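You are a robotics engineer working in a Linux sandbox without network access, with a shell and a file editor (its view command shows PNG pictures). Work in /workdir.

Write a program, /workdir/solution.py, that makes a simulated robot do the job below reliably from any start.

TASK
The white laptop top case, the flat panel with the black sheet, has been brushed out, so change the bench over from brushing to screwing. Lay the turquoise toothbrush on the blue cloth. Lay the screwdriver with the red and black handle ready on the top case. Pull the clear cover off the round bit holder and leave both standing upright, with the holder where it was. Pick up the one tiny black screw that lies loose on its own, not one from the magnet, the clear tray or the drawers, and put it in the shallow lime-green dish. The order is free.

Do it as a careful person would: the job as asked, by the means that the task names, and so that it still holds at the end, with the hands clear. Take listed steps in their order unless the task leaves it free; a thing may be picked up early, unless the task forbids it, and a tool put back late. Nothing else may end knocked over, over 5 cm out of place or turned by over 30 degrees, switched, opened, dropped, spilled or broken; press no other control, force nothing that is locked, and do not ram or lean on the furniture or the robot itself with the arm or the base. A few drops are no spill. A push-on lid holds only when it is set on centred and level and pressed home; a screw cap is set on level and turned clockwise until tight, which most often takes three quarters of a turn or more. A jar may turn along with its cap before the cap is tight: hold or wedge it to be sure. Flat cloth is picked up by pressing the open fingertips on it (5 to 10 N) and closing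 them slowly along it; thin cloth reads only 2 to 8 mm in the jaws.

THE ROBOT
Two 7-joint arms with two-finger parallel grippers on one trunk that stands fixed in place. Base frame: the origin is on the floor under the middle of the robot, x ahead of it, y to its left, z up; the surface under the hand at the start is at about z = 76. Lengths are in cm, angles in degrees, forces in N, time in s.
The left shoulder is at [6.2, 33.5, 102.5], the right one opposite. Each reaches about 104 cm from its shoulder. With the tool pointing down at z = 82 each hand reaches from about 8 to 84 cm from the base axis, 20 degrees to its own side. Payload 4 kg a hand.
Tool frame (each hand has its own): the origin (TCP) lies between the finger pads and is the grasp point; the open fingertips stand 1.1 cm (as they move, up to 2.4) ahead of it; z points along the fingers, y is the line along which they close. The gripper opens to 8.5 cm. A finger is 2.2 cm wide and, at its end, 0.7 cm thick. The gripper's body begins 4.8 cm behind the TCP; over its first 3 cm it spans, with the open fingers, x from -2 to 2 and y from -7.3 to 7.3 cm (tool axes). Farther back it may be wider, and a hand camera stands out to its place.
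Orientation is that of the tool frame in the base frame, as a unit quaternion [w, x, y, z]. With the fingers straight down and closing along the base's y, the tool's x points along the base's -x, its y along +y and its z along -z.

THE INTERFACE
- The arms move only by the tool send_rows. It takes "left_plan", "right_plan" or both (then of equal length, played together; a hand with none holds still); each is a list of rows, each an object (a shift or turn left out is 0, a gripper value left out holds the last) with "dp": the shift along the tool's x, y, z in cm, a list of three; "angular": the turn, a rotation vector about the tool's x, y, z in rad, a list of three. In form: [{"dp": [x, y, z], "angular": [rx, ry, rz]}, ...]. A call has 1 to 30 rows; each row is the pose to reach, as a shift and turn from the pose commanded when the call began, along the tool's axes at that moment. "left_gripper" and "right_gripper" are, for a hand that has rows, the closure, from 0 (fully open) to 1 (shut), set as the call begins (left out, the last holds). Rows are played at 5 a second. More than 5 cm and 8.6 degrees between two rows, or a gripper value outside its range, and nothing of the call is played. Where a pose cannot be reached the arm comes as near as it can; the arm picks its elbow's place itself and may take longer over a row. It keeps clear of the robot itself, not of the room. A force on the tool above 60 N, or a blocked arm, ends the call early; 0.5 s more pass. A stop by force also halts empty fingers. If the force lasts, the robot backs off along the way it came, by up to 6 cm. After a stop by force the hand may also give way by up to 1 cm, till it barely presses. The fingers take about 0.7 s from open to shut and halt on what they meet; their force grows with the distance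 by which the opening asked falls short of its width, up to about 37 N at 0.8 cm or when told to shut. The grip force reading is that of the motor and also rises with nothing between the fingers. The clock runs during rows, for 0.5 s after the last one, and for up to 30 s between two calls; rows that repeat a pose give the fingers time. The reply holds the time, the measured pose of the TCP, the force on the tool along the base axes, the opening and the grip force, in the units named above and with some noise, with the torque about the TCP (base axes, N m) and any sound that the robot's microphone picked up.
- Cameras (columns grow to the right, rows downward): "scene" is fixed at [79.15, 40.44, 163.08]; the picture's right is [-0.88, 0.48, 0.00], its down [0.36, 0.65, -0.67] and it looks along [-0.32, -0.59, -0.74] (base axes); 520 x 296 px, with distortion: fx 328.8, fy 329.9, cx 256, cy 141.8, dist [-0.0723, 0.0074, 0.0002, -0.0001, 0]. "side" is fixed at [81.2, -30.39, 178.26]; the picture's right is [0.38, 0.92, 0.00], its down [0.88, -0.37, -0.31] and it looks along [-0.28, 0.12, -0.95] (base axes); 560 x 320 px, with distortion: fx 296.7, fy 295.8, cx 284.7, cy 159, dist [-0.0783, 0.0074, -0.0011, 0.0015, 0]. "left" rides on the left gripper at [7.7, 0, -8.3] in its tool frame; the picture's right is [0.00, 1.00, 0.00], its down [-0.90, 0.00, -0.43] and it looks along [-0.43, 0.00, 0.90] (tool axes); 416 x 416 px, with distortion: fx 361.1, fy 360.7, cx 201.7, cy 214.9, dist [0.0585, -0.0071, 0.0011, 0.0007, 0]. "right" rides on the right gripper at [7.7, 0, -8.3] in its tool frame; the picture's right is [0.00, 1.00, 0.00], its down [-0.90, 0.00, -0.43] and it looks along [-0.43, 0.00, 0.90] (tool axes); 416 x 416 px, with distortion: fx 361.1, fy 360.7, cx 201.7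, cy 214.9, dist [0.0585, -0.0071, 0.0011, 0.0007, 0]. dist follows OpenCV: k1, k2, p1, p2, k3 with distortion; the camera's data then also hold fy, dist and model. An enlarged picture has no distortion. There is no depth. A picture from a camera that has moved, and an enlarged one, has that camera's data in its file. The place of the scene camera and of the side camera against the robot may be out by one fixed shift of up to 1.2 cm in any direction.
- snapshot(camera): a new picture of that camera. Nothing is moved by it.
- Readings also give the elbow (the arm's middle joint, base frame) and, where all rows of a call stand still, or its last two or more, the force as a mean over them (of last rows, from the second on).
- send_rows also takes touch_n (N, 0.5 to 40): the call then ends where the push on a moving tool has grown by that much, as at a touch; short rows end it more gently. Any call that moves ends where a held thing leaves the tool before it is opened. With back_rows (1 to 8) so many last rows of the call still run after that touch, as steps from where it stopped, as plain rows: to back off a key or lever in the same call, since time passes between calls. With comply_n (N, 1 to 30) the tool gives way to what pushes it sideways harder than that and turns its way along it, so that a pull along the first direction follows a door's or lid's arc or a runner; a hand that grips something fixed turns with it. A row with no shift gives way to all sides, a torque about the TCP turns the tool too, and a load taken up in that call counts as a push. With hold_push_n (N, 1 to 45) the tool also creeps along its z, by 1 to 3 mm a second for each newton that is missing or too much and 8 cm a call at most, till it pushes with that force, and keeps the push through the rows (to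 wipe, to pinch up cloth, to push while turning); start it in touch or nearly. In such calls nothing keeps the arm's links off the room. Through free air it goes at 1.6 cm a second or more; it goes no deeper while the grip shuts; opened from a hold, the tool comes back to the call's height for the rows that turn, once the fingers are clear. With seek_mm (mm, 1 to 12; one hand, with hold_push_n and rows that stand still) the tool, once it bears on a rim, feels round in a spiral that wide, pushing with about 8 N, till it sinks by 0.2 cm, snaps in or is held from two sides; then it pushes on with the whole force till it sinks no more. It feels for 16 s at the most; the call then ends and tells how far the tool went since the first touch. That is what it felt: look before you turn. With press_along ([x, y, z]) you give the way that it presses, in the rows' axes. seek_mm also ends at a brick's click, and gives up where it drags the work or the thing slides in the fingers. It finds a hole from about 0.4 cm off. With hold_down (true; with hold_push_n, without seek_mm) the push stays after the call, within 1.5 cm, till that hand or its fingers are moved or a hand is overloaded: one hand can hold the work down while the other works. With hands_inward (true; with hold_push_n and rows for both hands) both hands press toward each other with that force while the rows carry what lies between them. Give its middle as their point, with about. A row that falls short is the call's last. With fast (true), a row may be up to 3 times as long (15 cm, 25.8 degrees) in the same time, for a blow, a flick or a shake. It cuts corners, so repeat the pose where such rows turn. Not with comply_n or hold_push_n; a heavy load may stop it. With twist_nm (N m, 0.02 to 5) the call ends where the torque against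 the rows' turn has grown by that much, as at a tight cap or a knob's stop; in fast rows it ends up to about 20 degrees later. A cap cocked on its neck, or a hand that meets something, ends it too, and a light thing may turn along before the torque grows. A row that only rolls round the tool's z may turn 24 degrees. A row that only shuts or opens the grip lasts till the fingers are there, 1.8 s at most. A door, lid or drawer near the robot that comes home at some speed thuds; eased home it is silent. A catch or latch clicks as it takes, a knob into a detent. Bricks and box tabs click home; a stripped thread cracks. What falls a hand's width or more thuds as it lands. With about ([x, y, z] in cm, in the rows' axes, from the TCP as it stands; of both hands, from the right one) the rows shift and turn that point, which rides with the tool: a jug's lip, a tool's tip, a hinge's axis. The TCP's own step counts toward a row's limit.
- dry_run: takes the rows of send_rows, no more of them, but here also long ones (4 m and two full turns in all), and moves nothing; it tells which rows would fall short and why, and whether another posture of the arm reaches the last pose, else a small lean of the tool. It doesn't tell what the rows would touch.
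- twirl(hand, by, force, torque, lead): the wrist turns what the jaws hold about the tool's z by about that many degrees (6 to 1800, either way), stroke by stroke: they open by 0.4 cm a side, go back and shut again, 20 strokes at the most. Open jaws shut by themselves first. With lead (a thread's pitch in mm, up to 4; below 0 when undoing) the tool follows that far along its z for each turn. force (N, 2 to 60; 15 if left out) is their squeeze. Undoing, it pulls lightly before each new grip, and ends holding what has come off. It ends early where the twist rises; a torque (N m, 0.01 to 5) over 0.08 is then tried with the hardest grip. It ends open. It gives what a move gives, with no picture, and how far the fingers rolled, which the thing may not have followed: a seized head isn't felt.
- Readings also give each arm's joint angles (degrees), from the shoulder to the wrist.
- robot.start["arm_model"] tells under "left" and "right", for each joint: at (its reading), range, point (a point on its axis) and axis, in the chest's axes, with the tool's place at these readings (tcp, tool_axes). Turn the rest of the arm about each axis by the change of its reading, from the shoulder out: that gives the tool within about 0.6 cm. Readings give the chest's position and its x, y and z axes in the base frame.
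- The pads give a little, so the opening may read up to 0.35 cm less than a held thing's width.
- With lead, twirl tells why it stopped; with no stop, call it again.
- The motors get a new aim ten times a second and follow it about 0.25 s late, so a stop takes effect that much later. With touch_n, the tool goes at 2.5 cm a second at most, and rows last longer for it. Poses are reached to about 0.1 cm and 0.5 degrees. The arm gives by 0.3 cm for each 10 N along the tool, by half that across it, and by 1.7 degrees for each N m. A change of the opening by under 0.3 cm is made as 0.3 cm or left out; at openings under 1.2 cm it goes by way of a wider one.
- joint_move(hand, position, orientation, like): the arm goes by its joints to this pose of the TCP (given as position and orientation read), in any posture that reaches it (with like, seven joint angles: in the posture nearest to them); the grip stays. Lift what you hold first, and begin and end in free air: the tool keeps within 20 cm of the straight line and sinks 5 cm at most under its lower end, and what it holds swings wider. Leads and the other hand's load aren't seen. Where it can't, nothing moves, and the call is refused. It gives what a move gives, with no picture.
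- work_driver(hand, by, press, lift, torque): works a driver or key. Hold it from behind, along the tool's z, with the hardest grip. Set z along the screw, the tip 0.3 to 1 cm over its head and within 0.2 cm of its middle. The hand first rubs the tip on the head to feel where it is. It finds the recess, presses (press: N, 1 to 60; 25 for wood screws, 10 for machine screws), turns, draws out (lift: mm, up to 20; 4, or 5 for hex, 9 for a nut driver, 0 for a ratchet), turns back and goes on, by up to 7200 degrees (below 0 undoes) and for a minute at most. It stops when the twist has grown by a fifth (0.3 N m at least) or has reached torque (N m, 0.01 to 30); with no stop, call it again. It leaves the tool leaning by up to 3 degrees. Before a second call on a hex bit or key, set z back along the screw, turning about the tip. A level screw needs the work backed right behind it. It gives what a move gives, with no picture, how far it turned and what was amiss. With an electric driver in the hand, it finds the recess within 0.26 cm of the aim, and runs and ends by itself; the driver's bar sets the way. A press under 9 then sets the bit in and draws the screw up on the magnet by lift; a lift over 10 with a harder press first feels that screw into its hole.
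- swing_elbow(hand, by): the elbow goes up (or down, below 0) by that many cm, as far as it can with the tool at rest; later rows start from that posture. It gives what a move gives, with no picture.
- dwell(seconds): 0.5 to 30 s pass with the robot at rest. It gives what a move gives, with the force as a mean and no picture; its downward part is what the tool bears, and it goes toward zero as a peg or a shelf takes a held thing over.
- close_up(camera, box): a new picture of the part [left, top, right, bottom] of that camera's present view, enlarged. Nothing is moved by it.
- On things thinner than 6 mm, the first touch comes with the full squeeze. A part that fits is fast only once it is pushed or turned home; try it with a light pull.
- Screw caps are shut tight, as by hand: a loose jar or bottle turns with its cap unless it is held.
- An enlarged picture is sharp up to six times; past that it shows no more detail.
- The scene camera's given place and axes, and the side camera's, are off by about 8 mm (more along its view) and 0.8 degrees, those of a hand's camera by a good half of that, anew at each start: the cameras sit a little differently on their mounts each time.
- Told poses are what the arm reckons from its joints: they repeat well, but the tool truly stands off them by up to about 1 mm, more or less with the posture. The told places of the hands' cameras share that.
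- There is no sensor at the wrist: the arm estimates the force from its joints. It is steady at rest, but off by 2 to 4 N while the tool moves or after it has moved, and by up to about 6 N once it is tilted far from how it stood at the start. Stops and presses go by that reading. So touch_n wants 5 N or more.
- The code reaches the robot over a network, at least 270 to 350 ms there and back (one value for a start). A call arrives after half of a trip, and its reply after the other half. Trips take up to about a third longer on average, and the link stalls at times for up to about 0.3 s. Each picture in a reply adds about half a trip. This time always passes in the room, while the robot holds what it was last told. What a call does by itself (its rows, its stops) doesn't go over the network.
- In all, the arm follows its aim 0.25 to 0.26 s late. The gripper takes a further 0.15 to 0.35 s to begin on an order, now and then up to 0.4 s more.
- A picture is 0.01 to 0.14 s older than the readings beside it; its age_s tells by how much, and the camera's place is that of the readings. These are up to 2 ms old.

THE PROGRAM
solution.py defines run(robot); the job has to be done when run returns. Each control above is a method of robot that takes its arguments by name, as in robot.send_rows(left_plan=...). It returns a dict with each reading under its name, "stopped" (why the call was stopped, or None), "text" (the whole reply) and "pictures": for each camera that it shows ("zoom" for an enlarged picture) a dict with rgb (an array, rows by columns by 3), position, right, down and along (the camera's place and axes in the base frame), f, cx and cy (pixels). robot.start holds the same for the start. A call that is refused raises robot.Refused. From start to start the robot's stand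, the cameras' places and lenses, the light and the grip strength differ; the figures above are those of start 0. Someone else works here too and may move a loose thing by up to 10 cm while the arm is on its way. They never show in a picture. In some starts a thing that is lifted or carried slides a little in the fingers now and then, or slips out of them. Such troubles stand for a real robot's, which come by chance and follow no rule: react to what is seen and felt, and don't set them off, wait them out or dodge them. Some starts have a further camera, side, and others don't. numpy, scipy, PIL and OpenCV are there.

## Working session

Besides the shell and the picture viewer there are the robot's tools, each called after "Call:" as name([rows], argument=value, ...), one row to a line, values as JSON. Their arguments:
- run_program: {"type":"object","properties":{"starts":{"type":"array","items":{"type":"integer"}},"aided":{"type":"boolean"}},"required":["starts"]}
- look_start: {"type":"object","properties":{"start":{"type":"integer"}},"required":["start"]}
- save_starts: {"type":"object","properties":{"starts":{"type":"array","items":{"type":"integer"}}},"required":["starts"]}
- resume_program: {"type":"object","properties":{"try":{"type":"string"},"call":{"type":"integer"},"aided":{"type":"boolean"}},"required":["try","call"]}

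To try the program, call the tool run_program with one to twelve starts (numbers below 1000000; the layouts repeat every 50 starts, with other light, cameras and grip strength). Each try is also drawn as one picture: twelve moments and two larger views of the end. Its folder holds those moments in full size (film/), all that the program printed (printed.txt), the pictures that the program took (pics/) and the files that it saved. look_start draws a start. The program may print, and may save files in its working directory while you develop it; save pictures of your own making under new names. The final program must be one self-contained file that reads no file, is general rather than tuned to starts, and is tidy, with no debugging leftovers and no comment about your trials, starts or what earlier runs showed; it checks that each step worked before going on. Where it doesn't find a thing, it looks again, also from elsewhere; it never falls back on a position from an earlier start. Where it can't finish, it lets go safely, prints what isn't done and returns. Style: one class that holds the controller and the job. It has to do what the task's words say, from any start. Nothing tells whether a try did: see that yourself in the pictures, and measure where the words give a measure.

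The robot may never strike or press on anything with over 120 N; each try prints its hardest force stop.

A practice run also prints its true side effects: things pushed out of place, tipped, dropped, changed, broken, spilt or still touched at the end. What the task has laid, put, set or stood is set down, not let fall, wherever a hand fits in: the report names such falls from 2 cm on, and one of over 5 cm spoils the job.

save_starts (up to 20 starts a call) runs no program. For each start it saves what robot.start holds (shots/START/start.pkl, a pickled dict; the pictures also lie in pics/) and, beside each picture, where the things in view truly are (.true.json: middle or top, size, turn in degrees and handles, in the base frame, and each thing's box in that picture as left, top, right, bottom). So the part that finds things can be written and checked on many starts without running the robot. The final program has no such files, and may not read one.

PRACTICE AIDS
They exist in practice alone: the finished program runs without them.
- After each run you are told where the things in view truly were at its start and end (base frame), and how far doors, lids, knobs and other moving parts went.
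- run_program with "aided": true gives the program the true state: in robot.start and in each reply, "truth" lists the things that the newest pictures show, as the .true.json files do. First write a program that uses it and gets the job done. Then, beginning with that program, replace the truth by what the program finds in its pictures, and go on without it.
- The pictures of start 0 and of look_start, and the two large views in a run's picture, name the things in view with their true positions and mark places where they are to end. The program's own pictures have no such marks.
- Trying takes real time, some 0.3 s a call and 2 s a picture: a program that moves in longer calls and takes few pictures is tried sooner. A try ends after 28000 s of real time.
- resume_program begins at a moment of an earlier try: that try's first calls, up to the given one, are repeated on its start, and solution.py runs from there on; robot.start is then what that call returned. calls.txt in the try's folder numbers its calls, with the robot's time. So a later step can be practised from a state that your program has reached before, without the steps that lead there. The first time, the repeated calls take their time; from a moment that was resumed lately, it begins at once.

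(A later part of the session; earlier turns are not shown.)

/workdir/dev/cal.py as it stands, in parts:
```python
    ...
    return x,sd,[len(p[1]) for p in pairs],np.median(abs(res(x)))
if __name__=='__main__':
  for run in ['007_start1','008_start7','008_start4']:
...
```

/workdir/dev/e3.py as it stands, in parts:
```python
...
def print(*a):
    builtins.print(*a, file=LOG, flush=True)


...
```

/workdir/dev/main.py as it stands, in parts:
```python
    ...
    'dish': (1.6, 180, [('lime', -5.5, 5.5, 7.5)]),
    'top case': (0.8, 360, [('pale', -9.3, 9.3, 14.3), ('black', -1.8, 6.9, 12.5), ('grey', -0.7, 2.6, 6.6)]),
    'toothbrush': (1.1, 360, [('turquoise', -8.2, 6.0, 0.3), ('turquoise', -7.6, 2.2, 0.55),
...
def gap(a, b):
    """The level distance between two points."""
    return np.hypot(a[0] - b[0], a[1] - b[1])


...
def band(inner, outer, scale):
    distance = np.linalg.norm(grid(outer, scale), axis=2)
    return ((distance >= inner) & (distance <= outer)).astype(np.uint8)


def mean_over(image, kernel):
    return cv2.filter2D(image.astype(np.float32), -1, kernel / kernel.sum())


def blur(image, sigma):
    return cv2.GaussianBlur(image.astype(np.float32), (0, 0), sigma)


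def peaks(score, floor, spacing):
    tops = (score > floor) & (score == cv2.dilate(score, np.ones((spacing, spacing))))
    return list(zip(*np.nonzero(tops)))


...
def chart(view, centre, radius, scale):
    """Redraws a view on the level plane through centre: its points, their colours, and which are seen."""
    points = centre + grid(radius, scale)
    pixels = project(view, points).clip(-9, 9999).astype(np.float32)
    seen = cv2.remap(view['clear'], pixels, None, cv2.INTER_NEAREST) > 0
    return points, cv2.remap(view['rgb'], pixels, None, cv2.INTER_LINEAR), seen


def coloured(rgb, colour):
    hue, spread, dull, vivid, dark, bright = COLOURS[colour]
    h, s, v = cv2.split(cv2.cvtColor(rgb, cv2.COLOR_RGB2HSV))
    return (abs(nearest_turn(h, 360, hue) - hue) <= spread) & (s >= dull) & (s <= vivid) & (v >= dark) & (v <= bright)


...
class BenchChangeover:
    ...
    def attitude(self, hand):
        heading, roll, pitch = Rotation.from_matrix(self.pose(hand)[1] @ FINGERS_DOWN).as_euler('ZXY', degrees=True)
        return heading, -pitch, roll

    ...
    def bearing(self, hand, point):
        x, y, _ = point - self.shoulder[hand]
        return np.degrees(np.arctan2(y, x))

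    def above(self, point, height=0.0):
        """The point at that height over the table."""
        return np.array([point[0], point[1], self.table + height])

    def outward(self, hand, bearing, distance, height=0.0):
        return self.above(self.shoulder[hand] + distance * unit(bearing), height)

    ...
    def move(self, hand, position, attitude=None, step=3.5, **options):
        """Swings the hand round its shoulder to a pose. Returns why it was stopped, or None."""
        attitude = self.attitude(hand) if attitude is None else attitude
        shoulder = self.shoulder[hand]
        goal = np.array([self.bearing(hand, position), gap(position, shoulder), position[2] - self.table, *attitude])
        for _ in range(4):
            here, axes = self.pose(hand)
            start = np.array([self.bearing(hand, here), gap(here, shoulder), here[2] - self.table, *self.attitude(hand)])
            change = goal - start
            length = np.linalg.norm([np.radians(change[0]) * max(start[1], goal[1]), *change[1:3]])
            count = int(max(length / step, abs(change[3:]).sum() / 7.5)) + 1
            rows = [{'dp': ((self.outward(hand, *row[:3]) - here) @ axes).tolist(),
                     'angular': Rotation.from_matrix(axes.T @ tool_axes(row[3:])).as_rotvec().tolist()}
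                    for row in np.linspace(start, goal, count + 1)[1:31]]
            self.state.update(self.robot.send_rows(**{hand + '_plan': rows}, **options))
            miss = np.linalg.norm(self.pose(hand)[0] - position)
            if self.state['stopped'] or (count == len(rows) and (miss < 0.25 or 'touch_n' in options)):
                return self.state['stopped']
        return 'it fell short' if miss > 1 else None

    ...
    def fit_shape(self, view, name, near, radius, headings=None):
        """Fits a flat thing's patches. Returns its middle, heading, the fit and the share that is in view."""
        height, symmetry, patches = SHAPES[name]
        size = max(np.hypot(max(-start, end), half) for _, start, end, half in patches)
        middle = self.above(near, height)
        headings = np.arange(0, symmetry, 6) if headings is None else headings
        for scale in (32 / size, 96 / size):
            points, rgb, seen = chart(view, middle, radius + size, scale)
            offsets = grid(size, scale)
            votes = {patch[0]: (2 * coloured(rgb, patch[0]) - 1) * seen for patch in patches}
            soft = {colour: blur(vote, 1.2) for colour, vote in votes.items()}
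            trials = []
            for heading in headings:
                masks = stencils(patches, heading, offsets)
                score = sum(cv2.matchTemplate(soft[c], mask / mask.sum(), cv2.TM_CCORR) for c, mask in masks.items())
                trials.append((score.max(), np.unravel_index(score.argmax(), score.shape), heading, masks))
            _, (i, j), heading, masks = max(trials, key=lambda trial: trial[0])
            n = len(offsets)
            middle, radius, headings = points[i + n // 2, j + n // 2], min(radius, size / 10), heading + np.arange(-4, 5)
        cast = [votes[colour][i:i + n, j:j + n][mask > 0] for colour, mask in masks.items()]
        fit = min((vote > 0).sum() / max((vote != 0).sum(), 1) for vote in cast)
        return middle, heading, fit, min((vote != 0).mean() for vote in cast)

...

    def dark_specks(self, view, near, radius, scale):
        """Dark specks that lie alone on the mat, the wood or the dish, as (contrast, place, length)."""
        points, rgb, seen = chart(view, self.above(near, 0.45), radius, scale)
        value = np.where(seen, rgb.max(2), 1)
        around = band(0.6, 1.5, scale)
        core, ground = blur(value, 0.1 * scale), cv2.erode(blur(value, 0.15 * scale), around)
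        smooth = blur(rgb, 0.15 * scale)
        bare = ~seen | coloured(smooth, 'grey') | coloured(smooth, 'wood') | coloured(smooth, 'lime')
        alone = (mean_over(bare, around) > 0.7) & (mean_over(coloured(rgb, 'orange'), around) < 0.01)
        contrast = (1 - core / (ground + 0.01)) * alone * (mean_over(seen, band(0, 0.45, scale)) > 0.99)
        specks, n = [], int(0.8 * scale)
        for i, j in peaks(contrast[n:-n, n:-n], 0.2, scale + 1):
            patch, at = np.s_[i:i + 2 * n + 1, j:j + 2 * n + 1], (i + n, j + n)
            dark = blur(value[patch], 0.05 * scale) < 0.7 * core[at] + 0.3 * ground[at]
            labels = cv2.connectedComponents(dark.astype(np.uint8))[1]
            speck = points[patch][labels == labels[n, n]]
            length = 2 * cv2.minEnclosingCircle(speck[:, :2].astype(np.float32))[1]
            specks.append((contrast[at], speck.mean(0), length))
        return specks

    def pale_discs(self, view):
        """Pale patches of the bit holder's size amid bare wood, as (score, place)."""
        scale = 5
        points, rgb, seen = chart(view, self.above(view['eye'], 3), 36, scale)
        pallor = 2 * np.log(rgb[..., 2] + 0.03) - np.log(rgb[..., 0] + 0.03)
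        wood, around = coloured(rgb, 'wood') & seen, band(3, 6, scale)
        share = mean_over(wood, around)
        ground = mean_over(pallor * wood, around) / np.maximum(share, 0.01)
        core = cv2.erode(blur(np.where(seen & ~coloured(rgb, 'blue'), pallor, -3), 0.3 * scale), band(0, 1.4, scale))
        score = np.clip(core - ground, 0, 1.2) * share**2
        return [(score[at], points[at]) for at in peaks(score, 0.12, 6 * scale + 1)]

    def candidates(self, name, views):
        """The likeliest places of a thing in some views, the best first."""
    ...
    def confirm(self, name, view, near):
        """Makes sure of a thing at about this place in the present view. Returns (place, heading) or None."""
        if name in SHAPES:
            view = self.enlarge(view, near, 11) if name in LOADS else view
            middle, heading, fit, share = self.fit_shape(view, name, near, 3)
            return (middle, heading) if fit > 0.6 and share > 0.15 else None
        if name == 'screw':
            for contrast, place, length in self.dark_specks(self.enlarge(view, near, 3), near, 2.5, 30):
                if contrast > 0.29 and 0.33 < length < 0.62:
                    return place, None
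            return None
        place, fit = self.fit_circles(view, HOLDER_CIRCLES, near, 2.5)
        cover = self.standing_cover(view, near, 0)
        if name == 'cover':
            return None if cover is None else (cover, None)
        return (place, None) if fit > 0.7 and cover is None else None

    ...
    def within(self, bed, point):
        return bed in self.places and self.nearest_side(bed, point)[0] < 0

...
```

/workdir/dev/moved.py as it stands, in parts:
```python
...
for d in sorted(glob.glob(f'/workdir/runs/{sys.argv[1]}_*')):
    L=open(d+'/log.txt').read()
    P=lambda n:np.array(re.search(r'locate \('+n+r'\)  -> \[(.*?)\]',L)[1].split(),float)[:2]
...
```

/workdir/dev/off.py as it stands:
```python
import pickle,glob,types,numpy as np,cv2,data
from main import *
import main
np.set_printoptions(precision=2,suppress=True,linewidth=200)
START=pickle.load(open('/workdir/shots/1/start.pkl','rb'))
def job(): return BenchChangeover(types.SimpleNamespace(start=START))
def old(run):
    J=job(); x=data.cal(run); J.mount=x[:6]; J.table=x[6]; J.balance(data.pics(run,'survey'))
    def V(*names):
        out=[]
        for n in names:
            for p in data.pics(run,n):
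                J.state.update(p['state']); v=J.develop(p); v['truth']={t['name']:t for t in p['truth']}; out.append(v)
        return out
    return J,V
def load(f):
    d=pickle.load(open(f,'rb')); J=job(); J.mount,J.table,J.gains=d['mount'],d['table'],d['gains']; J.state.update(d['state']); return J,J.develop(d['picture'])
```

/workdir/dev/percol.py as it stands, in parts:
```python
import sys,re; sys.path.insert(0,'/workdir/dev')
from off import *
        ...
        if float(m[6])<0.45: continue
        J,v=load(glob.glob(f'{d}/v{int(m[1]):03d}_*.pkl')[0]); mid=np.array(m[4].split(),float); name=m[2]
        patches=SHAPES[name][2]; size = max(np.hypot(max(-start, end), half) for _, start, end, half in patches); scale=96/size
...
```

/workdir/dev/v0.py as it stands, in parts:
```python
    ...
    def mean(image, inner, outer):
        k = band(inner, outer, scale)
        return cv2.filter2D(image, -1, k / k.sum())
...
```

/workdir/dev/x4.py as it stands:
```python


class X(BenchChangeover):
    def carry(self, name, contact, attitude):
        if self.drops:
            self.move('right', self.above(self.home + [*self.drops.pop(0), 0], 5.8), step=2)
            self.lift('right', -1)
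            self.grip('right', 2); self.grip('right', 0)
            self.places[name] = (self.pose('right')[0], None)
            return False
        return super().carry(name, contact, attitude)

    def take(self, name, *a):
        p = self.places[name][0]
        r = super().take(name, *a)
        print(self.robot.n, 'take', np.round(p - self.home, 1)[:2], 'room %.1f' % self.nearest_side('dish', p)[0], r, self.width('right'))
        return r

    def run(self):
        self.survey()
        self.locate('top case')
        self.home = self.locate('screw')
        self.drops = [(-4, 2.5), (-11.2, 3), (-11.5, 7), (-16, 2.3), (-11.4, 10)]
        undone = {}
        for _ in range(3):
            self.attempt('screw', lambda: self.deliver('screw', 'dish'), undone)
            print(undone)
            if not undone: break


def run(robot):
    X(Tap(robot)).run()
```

View /tmp/a.png

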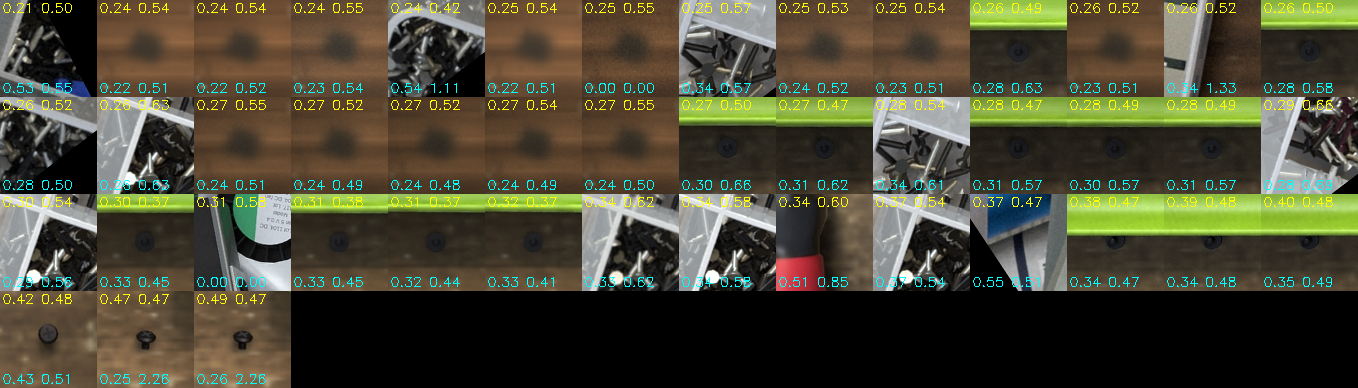

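```bash
cd /workdir; cat > /tmp/t11.py <<'E'
import sys,re; sys.path.insert(0,'/workdir/dev')
from off import *
from multiprocessing import Pool
cv2.setNumThreads(1)
def specks2(self, view, near, radius, scale, r0=0.4, r1=0.55, sc=0.1, sg=0.1):
        points, rgb, seen = chart(view, self.above(near, 0.45), radius, scale)
        value = np.where(seen, rgb[..., :2].max(2), 1)
        around, smooth = band(0.6, 1.5, scale), blur(rgb, 0.15 * scale)
        wood = coloured(smooth, 'wood')
        core, soft = blur(value, sc * scale), blur(value, 0.15 * scale)
        ground = np.minimum(cv2.erode(blur(value, sg*scale), band(r0, r1, scale)), cv2.erode(np.where(wood, 1, soft), around))
        bare = ~seen | wood | coloured(smooth, 'grey') | coloured(smooth, 'lime')
        B=mean_over(bare, around)
        alone = (B > 0.7) & (mean_over(coloured(rgb, 'orange'), around) < 0.01)
        contrast = (1 - core / (ground + 0.01)) * alone * (mean_over(seen, band(0, 0.45, scale)) > 0.99)
        specks, n = [], int(0.8 * scale)
        ring=band(0.42,0.8,scale)>0
        for i, j in peaks(contrast[n:-n, n:-n], 0.2, scale + 1):
            patch, at = np.s_[i:i + 2 * n + 1, j:j + 2 * n + 1], (i + n, j + n)
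            fine=blur(value[patch], 0.05 * scale)
            dark = fine < 0.7 * core[at] + 0.3 * ground[at]
            labels = cv2.connectedComponents(dark.astype(np.uint8))[1]
            speck = points[patch][labels == labels[n, n]]
            length = 2 * cv2.minEnclosingCircle(speck[:, :2].astype(np.float32))[1]
            all_l=2 * cv2.minEnclosingCircle(points[patch][dark][:, :2].astype(np.float32))[1]
            f2=blur(value[patch], 0.025 * scale)
            specks.append((contrast[at], speck.mean(0), length,[all_l,(fine[ring].min()-core[at])/(ground[at]-core[at]),(f2[ring].min()-core[at])/(ground[at]-core[at]),B[at],seen[patch].mean()]))
        return specks
def one(d):
    out=[]
    try: L=open(d+'/log.txt').read()
    except: return out
    k=d.split('/')[-1]
    for m in re.finditer(r'#(\d+) dark_specks \(view \[(.*?)\] 2.50',L):
            f=glob.glob(f'{d}/v{int(m[1]):03d}_*.pkl'); J,v=load(f[0]); near=np.array(m[2].split(),float)
            for c,p,l,x in specks2(J,v,near,2.5,30):
                out.append((k,m[1],p,c,l,x,chart(v,p,1.2,30)[1]))
    return out
if __name__=='__main__':
    R=sum(Pool(8).map(one,sorted(glob.glob('/workdir/runs/01[2-9]_*'))),[])
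    pickle.dump(R,open('/tmp/R.pkl','wb')); print(len(R))
    S=[r for r in R if (r[3]>0.22 and r[4]<0.7)]
    S.sort(key=lambda r:r[5][1]); print(len(S))
    ims=[]
    for r in S[:112]:
        im=cv2.resize((r[-1][...,::-1]*220).clip(0,255).astype(np.uint8),(97,97))
        cv2.putText(im,'%.2f %.2f'%(r[3],r[4]),(2,12),0,0.45,(0,255,255),1); cv2.putText(im,'%.2f %.2f'%(r[5][1],r[5][2]),(2,92),0,0.45,(0,0,255),1); ims.append(im)
    while len(ims)%14: ims.append(ims[0]*0)
    cv2.imwrite('/tmp/a.png',np.vstack([np.hstack(ims[i:i+14]) for i in range(0,len(ims),14)]))
    for k,r in enumerate(S[:56]): print(k,r[0],r[1],np.array([r[3],r[4],*r[5]]))
E
python3 /tmp/t11.py
```

```text
311
246
0 013_start10 134 [ 0.22  0.68  1.14 -3.47 -3.9   0.84  0.8 ]
1 016_start4 486 [ 0.24  0.42  1.57 -3.   -3.7   0.72  0.94]
2 019_start1 271 [ 0.26  0.63  1.37 -1.42 -2.2   0.71  1.  ]
3 016_start4 582 [ 0.26  0.52  1.62 -1.4  -2.49  0.73  0.81]
4 019_start1 108 [ 0.29  0.66  1.18 -0.73 -1.22  0.79  1.  ]
5 013_start10 156 [ 0.31  0.58  1.18 -0.68 -2.36  0.81  0.88]
6 019_start1 124 [ 0.23  0.65  1.11 -0.62 -0.95  0.82  1.  ]
7 019_start1 178 [ 0.25  0.57  1.67 -0.58 -1.84  0.76  1.  ]
8 019_start1 284 [ 0.23  0.65  1.11 -0.57 -0.97  0.82  1.  ]
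9 019_start1 201 [ 0.23  0.65  1.1  -0.55 -0.9   0.82  1.  ]
10 019_start1 207 [ 0.3   0.54  1.31 -0.49 -1.4   0.74  1.  ]
11 019_start1 130 [ 0.37  0.54  1.32 -0.38 -1.05  0.72  1.  ]
12 019_start1 290 [ 0.34  0.58  1.3  -0.36 -1.06  0.74  1.  ]
13 016_start0 292 [ 0.26  0.52  1.29 -0.18 -0.8   0.98  1.  ]
14 019_start12 25 [ 0.34  0.62  1.46 -0.16 -1.03  0.72  1.  ]
15 019_start1 263 [ 0.28  0.54  1.66 -0.02 -1.07  0.84  1.  ]
16 019_start1 109 [ 0.34  0.6   1.14  0.16 -0.12  0.76  0.8 ]
17 016_start0 374 [0.54 0.43 1.32 0.28 0.04 0.86 0.99]
18 013_start10 35 [0.23 0.51 0.51 0.56 0.23 0.74 0.86]
19 016_start0 299 [0.37 0.47 0.47 0.62 0.51 0.7  0.91]
20 013_start10 104 [0.27 0.5  0.5  0.64 0.01 0.97 1.  ]
21 012_start7 97 [0.53 0.47 0.47 0.64 0.45 1.   1.  ]
22 013_start10 273 [0.28 0.49 0.49 0.67 0.24 0.97 1.  ]
23 013_start10 222 [0.26 0.49 0.49 0.68 0.33 0.96 1.  ]
24 013_start10 298 [0.39 0.48 0.48 0.68 0.61 0.97 1.  ]
25 013_start10 302 [0.28 0.49 0.49 0.69 0.2  0.96 1.  ]
26 013_start10 218 [0.4  0.48 0.48 0.7  0.62 0.97 1.  ]
27 012_start17 101 [0.54 0.45 0.45 0.7  0.51 1.   1.  ]
28 014_start19 119 [0.55 0.44 0.44 0.71 0.54 1.   1.  ]
29 013_start3 34 [0.62 0.49 0.49 0.72 0.57 1.   1.  ]
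30 013_start10 197 [0.27 0.47 0.47 0.72 0.47 0.97 1.  ]
31 013_start10 139 [0.38 0.47 0.47 0.73 0.68 0.97 1.  ]
32 013_start10 63 [0.56 0.46 0.46 0.73 0.54 1.   1.  ]
33 012_start3 93 [0.61 0.49 0.49 0.74 0.55 1.   1.  ]
34 013_start10 118 [0.28 0.47 0.47 0.74 0.33 0.96 1.  ]
35 016_start4 71 [0.6  0.48 0.48 0.74 0.56 1.   1.  ]
36 012_start0 93 [0.6  0.48 0.48 0.74 0.53 1.   1.  ]
37 014_start32 95 [0.61 0.51 0.51 0.75 0.55 1.   1.  ]
38 013_start10 143 [0.26 0.5  0.5  0.75 0.28 0.97 1.  ]
39 013_start3 54 [0.62 0.49 0.49 0.75 0.55 1.   1.  ]
40 014_start31 97 [0.55 0.44 0.44 0.75 0.56 1.   1.  ]
41 013_start3 24 [0.62 0.49 0.49 0.75 0.58 1.   1.  ]
42 014_start25 93 [0.62 0.48 0.48 0.76 0.58 1.   1.  ]
43 016_start0 71 [0.63 0.48 0.48 0.76 0.56 1.   1.  ]
44 013_start1 36 [0.64 0.46 0.46 0.76 0.6  1.   1.  ]
45 019_start1 94 [0.49 0.47 0.47 0.76 0.71 1.   1.  ]
46 012_start14 92 [0.62 0.49 0.49 0.76 0.59 1.   1.  ]
47 014_start26 97 [0.54 0.44 0.44 0.76 0.6  1.   1.  ]
48 013_start1 177 [0.51 0.45 0.45 0.76 0.7  0.76 1.  ]
49 012_start10 98 [0.56 0.44 0.44 0.76 0.61 1.   1.  ]
50 019_start1 38 [0.51 0.47 0.47 0.76 0.56 1.   1.  ]
51 013_start3 28 [0.56 0.5  0.5  0.76 0.55 1.   1.  ]
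52 013_start1 62 [0.51 0.48 0.48 0.77 0.54 1.   1.  ]
53 012_start11 98 [0.52 0.47 0.47 0.77 0.61 1.   1.  ]
54 014_start27 92 [0.61 0.48 0.48 0.77 0.57 1.   1.  ]
55 012_start16 122 [0.57 0.44 0.44 0.77 0.64 1.   1.  ]
```

View /tmp/a.png

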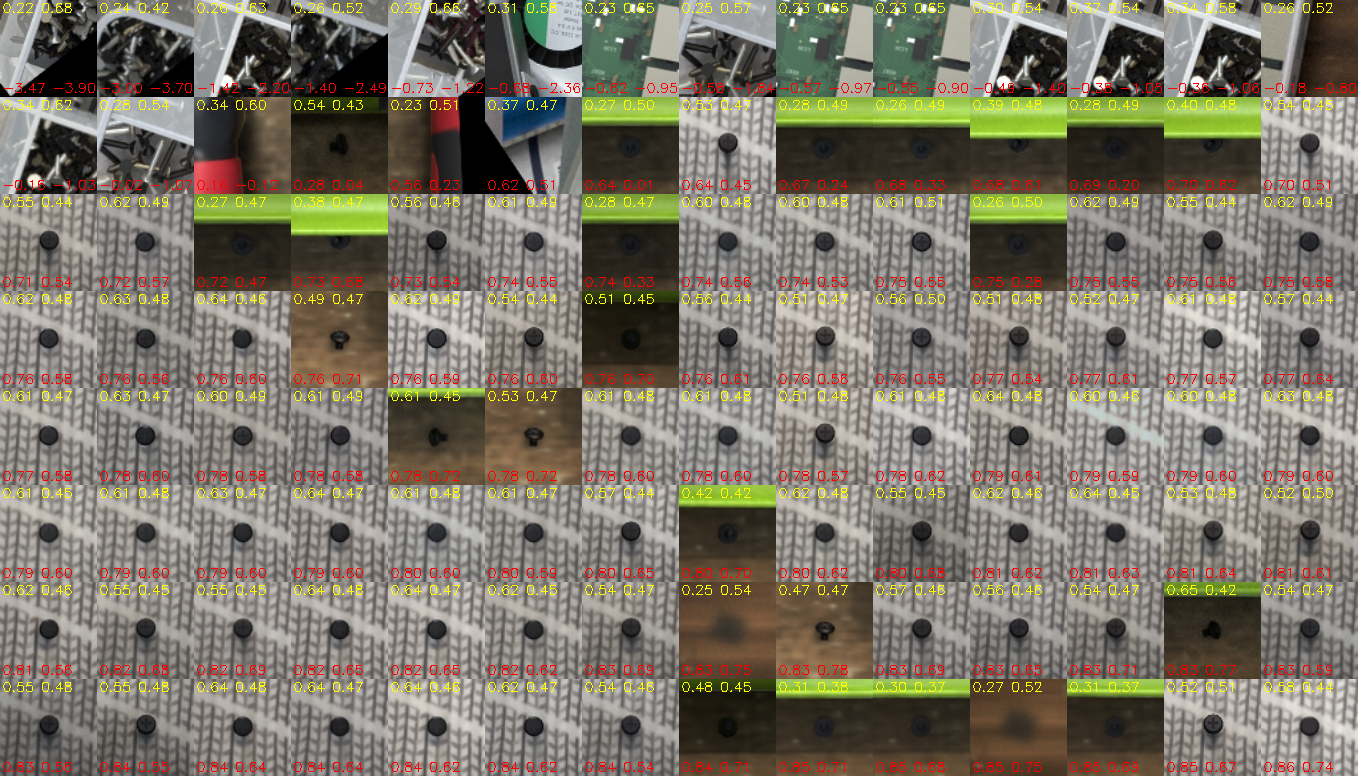

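```bash
cd /workdir/dev; cp main.py main_019.py; python3 - <<'E'
s=open('main.py').read()
a=s.index('    def dark_specks'); b=s.index('    def pale_discs')
s=s[:a]+'''    def dark_specks(self, view, near, radius, scale):
        """Dark specks on the mat, the wood or the dish, as (contrast, place, length of all that is dark there)."""
        points, rgb, seen = chart(view, self.above(near, 0.45), radius, scale)
        value, smooth = np.where(seen, rgb[..., :2].max(2), 1), blur(rgb, 0.15 * scale)
        around, wood = band(0.6, 1.5, scale), coloured(smooth, 'wood')
        core = blur(value, 0.1 * scale)
        ground = np.minimum(cv2.erode(core, band(0.4, 0.55, scale)),
                            cv2.erode(np.where(wood, 1, blur(value, 0.15 * scale)), around))
        bare = ~seen | wood | coloured(smooth, 'grey') | coloured(smooth, 'lime')
        alone = (mean_over(bare, around) > 0.74) & (mean_over(coloured(rgb, 'orange'), around) < 0.01)
        contrast = (1 - core / (ground + 0.01)) * alone * (mean_over(seen, band(0, 0.45, scale)) > 0.99)
        specks, n = [], int(0.8 * scale)
        for i, j in peaks(contrast[n:-n, n:-n], 0.2, scale + 1):
            patch, at = np.s_[i:i + 2 * n + 1, j:j + 2 * n + 1], (i + n, j + n)
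            speck = points[patch][blur(value[patch], 0.05 * scale) < 0.7 * core[at] + 0.3 * ground[at]]
            if len(speck):
                length = 2 * cv2.minEnclosingCircle(speck[:, :2].astype(np.float32))[1]
                specks.append((contrast[at], speck.mean(0), length))
        return specks

'''+s[b:]
s=s.replace('''            start = np.array([self.bearing(hand, here), gap(here, shoulder), here[2] - self.table, *self.attitude(hand)])
''','''            start = np.array([*self.polar(hand, here), *self.attitude(hand)])
''')
s=s.replace('''        shoulder = self.shoulder[hand]
        goal = np.array([self.bearing(hand, position), gap(position, shoulder), position[2] - self.table, *attitude])
''','''        goal = np.array([*self.polar(hand, position), *attitude])
''')
s=s.replace('''    def outward(self, hand''','''    def polar(self, hand, point):
        """A point's bearing and distance from a shoulder, and its height over the table."""
        return self.bearing(hand, point), gap(point, self.shoulder[hand]), point[2] - self.table

    def outward(self, hand''')
s=s.replace('''            middle, radius, headings = points[i + n // 2, j + n // 2], min(radius, size / 10), heading + np.arange(-4, 5)
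''','''            middle = points[i + n // 2, j + n // 2]
            radius, headings = min(radius, size / 10), heading + np.arange(-4, 5)
''')
open('main.py','w').write(s)
E
cat > /tmp/t12.py <<'E'
import sys,re; sys.path.insert(0,'/workdir/dev')
from off import *
from multiprocessing import Pool
cv2.setNumThreads(1)
def one(d):
    L=open(d+'/log.txt').read(); k=d.split('/')[-1]
    s=np.array(re.search(r'locate \(screw\)  -> \[(.*?)\]',L)[1].split(),float); tc=np.array(re.search(r'locate \(top case\)  -> \[(.*?)\]',L)[1].split(),float)
    n=int(re.search(r'#(\d+) survey',L)[1])
    o=[]
    def rate(f,s):
        J,v=load(f); J.places['top case']=(tc,-3)
        return [(round(float(c-2*max(l-.42,0)),2),round(gap(p,s))) for c,p,l in J.dark_specks(v,v['eye'],32,12) if not J.within('top case',p)]
    for f in glob.glob(d+'/v%03d*'%n): o+=rate(f,s)
    out=f'{k} {sorted(o)[::-1][:4]}'
    for m in re.finditer(r'#(\d+) locate \(screw\)  -> \[(.*?)\]',L):
        f=glob.glob(d+'/v%03d*'%(int(m[1])-1)); p=np.array(m[2].split(),float)
        J,v=load(glob.glob(d+'/v%03d*'%(int(m[1])))[0])
        out+=f' | {sorted(rate(f[0],p))[::-1][:2]} '+' '.join('%.2f/%.2f'%(c,l) for c,_,l in J.dark_specks(v,p,2.5,30))
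    return out.replace(', ',',')
if __name__=='__main__':
    print('\n'.join(Pool(8).map(one,sorted(glob.glob('/workdir/runs/01[24]_*')))))
    for f,p in (('019_start4/v082_-35',(66.7,-35)),('019_start1/v083_-40',(61.8,-40))):
        J,v=load('/workdir/runs/'+f+'.pkl'); print(J.candidates('screw',[v]),J.dark_specks(v,np.array([*p,76]),2.5,30))
E
python3 /tmp/t12.py
```

```text
012_start0 [(0.38,0),(0.28,0),(0.24,17),(0.15,9)] | [(0.46,0),(0.2,9)] 0.60/0.49 | [(0.41,0)] 0.72/0.43 | [(0.44,0)] 0.72/0.43 | [(0.43,0)] 0.72/0.45
012_start1 [(0.46,0),(0.38,0),(0.25,30),(0.22,54)] | [(0.51,0),(0.18,23)] 0.63/0.47 | [(0.56,0),(-1.22,23)] 0.70/0.43 | [(0.56,0),(-0.12,23)] 0.70/0.44
012_start10 [(0.62,0),(0.53,0),(0.21,49),(0.21,10)] | [(0.58,0),(0.03,9)] 0.62/0.47 | [(0.38,0),(0.19,30)] 0.57/0.43 | [(0.39,0),(0.04,30)] 0.58/0.44
012_start11 [(0.37,0),(0.33,9),(0.3,9),(0.3,0)] | [(0.44,0),(0.1,9)] 0.60/0.47 | [(0.45,0),(-1.02,24)] 0.68/0.43 | [(0.48,0),(-0.75,24)] 0.68/0.44 | [(0.48,0),(-0.61,24)] 0.68/0.43
012_start12 [(0.34,54),(0.3,0),(0.26,0),(0.22,31)] | [(0.42,0),(0.24,9)] 0.61/0.48 | [(0.44,0)] 0.66/0.44 | [(0.46,0)] 0.67/0.43 | [(0.43,0)] 0.67/0.44
012_start14 [(0.58,0),(0.48,0),(0.25,55),(0.16,9)] | [(0.6,0),(0.21,8)] 0.62/0.49 | [(0.61,0)] 0.69/0.45 | [(0.66,0)] 0.70/0.45 | [(0.66,0)] 0.69/0.44
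012_start15 [(0.41,0),(0.32,0),(0.26,50),(0.17,18)] | [(0.46,0),(0.23,23)] 0.60/0.48 | [(0.53,0)] 0.66/0.45 | [(0.53,0)] 0.66/0.45 | [(0.53,0),(-0.05,27)] 0.66/0.46
012_start16 [(0.46,0),(0.38,0),(0.23,9),(0.2,49)] | [(0.51,0),(0.22,8)] 0.64/0.47 | [(0.41,0),(0.22,30)] 0.68/0.43 | [(0.38,0),(0.18,30)] 0.68/0.44
012_start17 [(0.39,0),(0.37,0),(0.26,11),(0.21,53)] | [(0.48,0),(0.2,8)] 0.64/0.47 | [(0.54,0)] 0.72/0.43 | [(0.56,0)] 0.73/0.43 | [(0.56,0)] 0.72/0.44
012_start3 [(0.41,0),(0.37,0),(0.28,9),(0.21,10)] | [(0.51,0),(0.22,25)] 0.61/0.48 | [(0.54,0)] 0.68/0.45 | [(0.54,0)] 0.69/0.44 | [(0.54,0)] 0.68/0.44
012_start4 [(0.34,0),(0.31,0),(0.22,54),(0.17,9)] | [(0.39,0),(0.14,9)] 0.60/0.48 | [(0.41,0),(0.19,30)] 0.68/0.44 | [(0.42,0),(0.1,30)] 0.68/0.43
012_start7 [(0.47,0),(0.41,0),(0.28,9),(0.27,30)] | [(0.52,0),(0.23,8)] 0.63/0.45 | [(0.58,0),(-0.04,24)] 0.72/0.44 | [(0.59,0)] 0.73/0.44
014_start19 [(0.5,0),(0.33,30),(0.21,9),(0.09,9)] | [(0.52,0),(0.18,9)] 0.62/0.48 | [(0.55,0)] 0.71/0.44 | [(0.55,0)] 0.71/0.44
014_start21 [(0.47,0),(0.4,0),(0.29,50),(0.18,9)] | [(0.54,0),(0.18,9)] 0.61/0.48 | [(0.5,0)] 0.69/0.44 | [(0.48,0),(-0.7,23)] 0.71/0.44
014_start22 [(0.49,0),(0.48,28),(0.4,0),(0.13,9)] | [(0.52,0),(0.03,9)] 0.61/0.48 | [(0.54,0),(0.19,30)] 0.69/0.44 | [(0.54,0),(0.23,31)] 0.68/0.44
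014_start24 [(0.4,0),(0.27,54),(0.21,50),(0.17,9)] | [(0.46,0),(0.18,9)] 0.62/0.48 | [(0.51,0)] 0.71/0.44 | [(0.5,0)] 0.71/0.44
014_start25 [(0.46,0),(0.38,0),(0.24,9),(0.13,56)] | [(0.5,0),(0.14,9)] 0.62/0.48 | [(0.48,0)] 0.71/0.43 | [(0.5,0)] 0.71/0.43
014_start26 [(0.56,0),(0.47,0),(0.36,49),(0.23,52)] | [(0.64,0),(0.15,9)] 0.64/0.48 | [(0.66,0),(-0.77,23)] 0.70/0.45 | [(0.61,0),(-0.51,22)] 0.70/0.44
014_start27 [(0.49,0),(0.42,0),(0.17,9),(0.17,9)] | [(0.49,0),(0.17,9)] 0.61/0.47 | [(0.55,0),(0.18,30)] 0.69/0.44 | [(0.56,0),(0.08,30)] 0.70/0.44
014_start28 [(0.33,0),(0.28,50),(0.27,0),(0.21,9)] | [(0.39,0),(0.16,9)] 0.62/0.48 | [(0.44,0)] 0.69/0.43 | [(0.43,0)] 0.69/0.43
014_start29 [(0.29,0),(0.25,0),(0.21,9),(0.15,39)] | [(0.41,0),(0.23,8)] 0.64/0.47 | [(0.4,0)] 0.72/0.43 | [(0.4,0)] 0.72/0.43
014_start30 [(0.4,0),(0.38,0),(0.29,30),(0.19,9)] | [(0.47,0),(0.19,9)] 0.61/0.47 | [(0.49,0)] 0.68/0.44 | [(0.45,0)] 0.68/0.44
014_start31 [(0.52,0),(0.41,0),(0.2,8),(0.16,9)] | [(0.53,0),(0.06,9)] 0.63/0.48 | [(0.58,0),(0.16,30)] 0.69/0.44 | [(0.55,0)] 0.69/0.44
014_start32 [(0.53,0),(0.41,0),(0.34,50),(0.18,9)] | [(0.53,0),(0.17,9)] 0.61/0.49 | [(0.62,0),(-1.37,23)] 0.68/0.45 | [(0.57,0),(-0.36,21)] 0.69/0.45
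[array([ 66.25, -35.29,  76.52])] [(np.float32(0.31545985), array([ 66.26, -35.28,  76.52]), 0.3284968435764313)]
[array([ 61.7 , -40.05,  76.29])] [(np.float32(0.4027344), array([ 61.71, -40.03,  76.29]), 0.43023717403411865)]
```

```bash
cd /workdir/dev; sed -i 's/if contrast > 0.29 and 0.33 < length < 0.62:/if contrast > 0.29 and 0.3 < length < 0.62:/' main.py; grep -n "contrast > 0.29" main.py; cat main.py wrap.py x4.py > ../solution.py; python3 -c "import ast;ast.parse(open('/workdir/solution.py').read())"
```

```text
518:                if contrast > 0.29 and 0.3 < length < 0.62:
```

Call:
run_program(starts=[1,4,10], aided=true)

```text
start 1: the program ran to its end; ended at 371 s after 232 calls; force stops 0; side effects: none; picture: runs/020_start1/film.png
truly, at the start (base frame, cm): old toothbrush middle [76.0, -29.3, 77.3], turned 37.0 degrees; microfibre cloth middle [57.3, 3.8, 76.3], its own corners [[48.4, 12.0, 76.3], [49.1, -4.6, 76.3], [65.7, -4.2, 76.3], [65.1, 12.4, 76.3]], 100% lying open; red precision screwdriver middle [67.1, -12.0, 76.8], turned -90.0 degrees; laptop top case middle [88.3, -22.1, 76.8], turned -93.0 degrees; bit holder middle [51.0, -50.0, 78.3], turned -90.0 degrees; green parts dish middle [55.0, -32.0, 76.9], turned -90.0 degrees; clear bit cover middle [51.0, -50.0, 82.9], turned -90.0 degrees; laptop fan middle [69.9, -54.8, 77.2], turned to -0.0 degrees (shut 0.0, open 360.0)
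truly, at the end (base frame, cm): old toothbrush middle [76.0, -29.3, 77.3], turned 37.0 degrees; microfibre cloth middle [57.3, 3.8, 76.3], its own corners [[48.4, 12.0, 76.3], [49.1, -4.6, 76.3], [65.7, -4.2, 76.3], [65.1, 12.4, 76.3]], 100% lying open; red precision screwdriver middle [67.1, -12.0, 76.8], turned -90.0 degrees; laptop top case middle [88.3, -22.1, 76.8], turned -93.0 degrees; bit holder middle [51.0, -50.0, 78.3], turned -90.0 degrees; bracket screw middle [54.1, -32.0, 76.6], turned -58.0 degrees; green parts dish middle [55.0, -32.0, 76.9], turned -90.0 degrees; clear bit cover middle [51.0, -50.0, 82.9], turned -90.0 degrees; driver bit middle [49.6, -50.0, 80.9], turned -90.0 degrees; driver bit middle [50.0, -51.0, 80.9], turned -90.0 degrees; driver bit middle [51.0, -51.4, 80.9], turned -90.0 degrees; laptop fan middle [69.9, -54.8, 77.2], turned to -0.0 degrees (shut 0.0, open 360.0); keyboard ribbon middle [81.8, -23.5, 77.2], its own corners [[76.8, -22.2, 76.5], [76.8, -24.6, 76.9], [86.8, -24.9, 77.0], [87.0, -22.5, 77.0]], 100% lying open; hard drive middle [75.4, -58.2, 77.8], turned -78.0 degrees; touchpad bracket middle [74.8, -9.8, 76.2], turned -94.0 degrees
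truly, parts that move: laptop fan turns from 0 (shut) to 360 (open) degrees: -0 at the start, -0 to -0 on the way, -0 at the end; top tower drawer slides from 0 (shut) to 95 (open) mm: 0 at the start, 0 to 0 on the way, 0 at the end; fourth tower drawer slides from 0 (shut) to 95 (open) mm: 0 at the start, 0 to 0 on the way, 0 at the end; laptop lid turns from 0 (shut) to 130 (open) degrees: 108.5 at the start, 108.5 to 108.5 on the way, 108.5 at the end; tape roll turns from 0 (shut) to 360 (open) degrees: -0 at the start, -0 to -0 on the way, -0 at the end
44 take [-0.  0.] room 12.4 True 0.48
69 take [-4.1  2.2] room 8.3 False 1.99
91 take [-4.1  2.2] room 8.3 True 0.17
116 take [-11.4   3. ] room 1.1 True 0.17
{'screw': RuntimeError('the screw does not lie on the dish')}
149 take [-11.4   7.4] room 1.1 True 0.17
174 take [-16.9   2.3] room 1.3 True 0.17
214 take [-11.7  10.9] room 0.8 True 0.17
{}

start 4: the program ran to its end; ended at 516 s after 317 calls; force stops 0; side effects: none; picture: runs/020_start4/film.png
truly, at the start (base frame, cm): old toothbrush middle [81.0, -24.3, 77.3], turned 37.0 degrees; microfibre cloth middle [62.3, 8.8, 76.3], its own corners [[53.4, 17.0, 76.3], [54.1, 0.4, 76.3], [70.7, 0.8, 76.3], [70.1, 17.4, 76.3]], 100% lying open; red precision screwdriver middle [72.1, -7.0, 76.8], turned -90.0 degrees; laptop top case middle [93.3, -17.1, 76.8], turned -93.0 degrees; bit holder middle [56.0, -45.0, 78.3], turned -90.0 degrees; green parts dish middle [60.0, -27.0, 76.9], turned -90.0 degrees; clear bit cover middle [56.0, -45.0, 82.9], turned -90.0 degrees; touchpad bracket middle [79.8, -4.8, 76.2], turned -94.0 degrees
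truly, at the end (base frame, cm): old toothbrush middle [81.0, -24.3, 77.3], turned 37.0 degrees; microfibre cloth middle [62.3, 8.8, 76.3], its own corners [[53.4, 17.0, 76.3], [54.1, 0.4, 76.3], [70.7, 0.8, 76.3], [70.1, 17.4, 76.3]], 100% lying open; red precision screwdriver middle [72.1, -7.0, 76.8], turned -90.0 degrees; laptop top case middle [93.3, -17.1, 76.8], turned -93.0 degrees; bit holder middle [56.0, -45.0, 78.3], turned -90.0 degrees; green parts dish middle [60.0, -27.0, 76.9], turned -90.0 degrees; clear bit cover middle [56.0, -45.0, 82.9], turned -90.0 degrees; driver bit middle [55.0, -46.0, 80.9], turned -90.0 degrees; driver bit middle [56.0, -46.4, 80.9], turned -90.0 degrees; driver bit middle [54.6, -45.0, 80.9], turned -90.0 degrees; driver bit middle [57.0, -46.0, 80.9], turned -90.0 degrees; driver bit middle [55.0, -44.0, 80.9], turned -90.0 degrees; opened laptop middle [76.7, -59.3, 76.9], turned -100.0 degrees; laptop fan middle [74.9, -49.8, 77.2], turned to -0.0 degrees (shut 0.0, open 360.0)
truly, parts that move: laptop fan turns from 0 (shut) to 360 (open) degrees: -0 at the start, -0 to -0 on the way, -0 at the end; top tower drawer slides from 0 (shut) to 95 (open) mm: 0 at the start, 0 to 0 on the way, 0 at the end; laptop lid turns from 0 (shut) to 130 (open) degrees: 108.5 at the start, 108.5 to 108.5 on the way, 108.5 at the end; tape roll turns from 0 (shut) to 360 (open) degrees: -0 at the start, -0 to -0 on the way, -0 at the end; spray button slides from 0 (shut) to 2 (open) mm: -0 at the start, -0 to -0 on the way, -0 at the end; fourth tower drawer slides from 0 (shut) to 95 (open) mm: 0 at the start, 0 to 0 on the way, 0 at the end; third tower drawer slides from 0 (shut) to 95 (open) mm: 0 at the start, 0 to 0 on the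 way, 0 at the end
44 take [-0.  0.] room 12.5 True 0.48
69 take [-3.7  1.8] room 8.7 False 2.0
91 take [-3.4  2.8] room 9.1 False 2.0
113 take [-3.4  2.7] room 9.0 False 2.0
{'screw': RuntimeError('the screw does not lie on the dish')}
143 take [-3.4  2.7] room 9.1 False 2.0
165 take [-3.4  2.5] room 9.1 False 2.0
186 take [-3.4  2.4] room 9.1 True 0.15
211 take [-11.6   2.9] room 0.9 True 0.15
{'screw': RuntimeError('the screw was not found')}
{'screw': RuntimeError('the screw was not found')}

start 10: the program ran to its end; ended at 436 s after 285 calls; force stops 0; side effects: none; picture: runs/020_start10/film.png
truly, at the start (base frame, cm): old toothbrush middle [81.0, -24.3, 77.3], turned 37.0 degrees; microfibre cloth middle [62.3, 8.8, 76.3], its own corners [[53.4, 17.0, 76.3], [54.1, 0.4, 76.3], [70.7, 0.8, 76.3], [70.1, 17.4, 76.3]], 100% lying open; red precision screwdriver middle [72.1, -7.0, 76.8], turned -90.0 degrees; laptop top case middle [93.3, -17.1, 76.8], turned -93.0 degrees; bit holder middle [56.0, -45.0, 78.3], turned -90.0 degrees; green parts dish middle [60.0, -27.0, 76.9], turned -90.0 degrees; clear bit cover middle [56.0, -45.0, 82.9], turned -90.0 degrees; laptop fan middle [74.9, -49.8, 77.2], turned to -0.0 degrees (shut 0.0, open 360.0); touchpad bracket middle [79.8, -4.8, 76.2], turned -94.0 degrees; opened laptop middle [76.7, -59.3, 76.9], turned -100.0 degrees; hard drive middle [80.4, -53.2, 77.8], turned -78.0 degrees
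truly, at the end (base frame, cm): old toothbrush middle [81.0, -24.3, 77.3], turned 37.0 degrees; microfibre cloth middle [62.3, 8.8, 76.3], its own corners [[53.4, 17.0, 76.3], [54.1, 0.4, 76.3], [70.7, 0.8, 76.3], [70.1, 17.4, 76.3]], 100% lying open; red precision screwdriver middle [72.1, -7.0, 76.8], turned -90.0 degrees; laptop top case middle [93.3, -17.1, 76.8], turned -93.0 degrees; bit holder middle [56.0, -45.0, 78.3], turned -90.0 degrees; bracket screw middle [57.4, -26.2, 76.6], turned 115.0 degrees; green parts dish middle [60.0, -27.7, 76.9], turned -90.0 degrees; clear bit cover middle [56.0, -45.0, 82.9], turned -90.0 degrees; driver bit middle [55.0, -46.0, 80.9], turned -90.0 degrees; driver bit middle [56.0, -46.4, 80.9], turned -90.0 degrees; laptop fan middle [74.9, -49.8, 77.2], turned to -0.0 degrees (shut 0.0, open 360.0); keyboard ribbon middle [86.8, -18.5, 77.2], its own corners [[81.8, -17.2, 76.5], [81.8, -19.6, 76.9], [91.8, -19.9, 77.0], [92.0, -17.5, 77.0]], 100% lying open; touchpad bracket middle [79.8, -4.8, 76.2], turned -94.0 degrees
truly, parts that move: laptop fan turns from 0 (shut) to 360 (open) degrees: -0 at the start, -0 to -0 on the way, -0 at the end; top tower drawer slides from 0 (shut) to 95 (open) mm: 0 at the start, 0 to 0 on the way, 0 at the end; laptop lid turns from 0 (shut) to 130 (open) degrees: 108.5 at the start, 108.5 to 108.5 on the way, 108.5 at the end; tape roll turns from 0 (shut) to 360 (open) degrees: -0 at the start, -0 to -0 on the way, -0 at the end; spray button slides from 0 (shut) to 2 (open) mm: -0 at the start, -0 to -0 on the way, -0 at the end; fourth tower drawer slides from 0 (shut) to 95 (open) mm: 0 at the start, 0 to 0 on the way, 0 at the end; third tower drawer slides from 0 (shut)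 to 95 (open) mm: 0 at the start, 0 to 0 on the way, 0 at the end
44 take [-0. -0.] room 12.5 True 0.48
69 take [-3.8  2.6] room 8.7 True 0.17
94 take [-11.4   3.1] room 1.0 True 0.17
{'screw': RuntimeError('the screw was not found')}
217 take [-11.    6.5] room 1.5 True 0.4
242 take [-15.7   1.7] room 1.9 True 0.13
267 take [-12.2   9.9] room 0.3 True 0.4
{}
```

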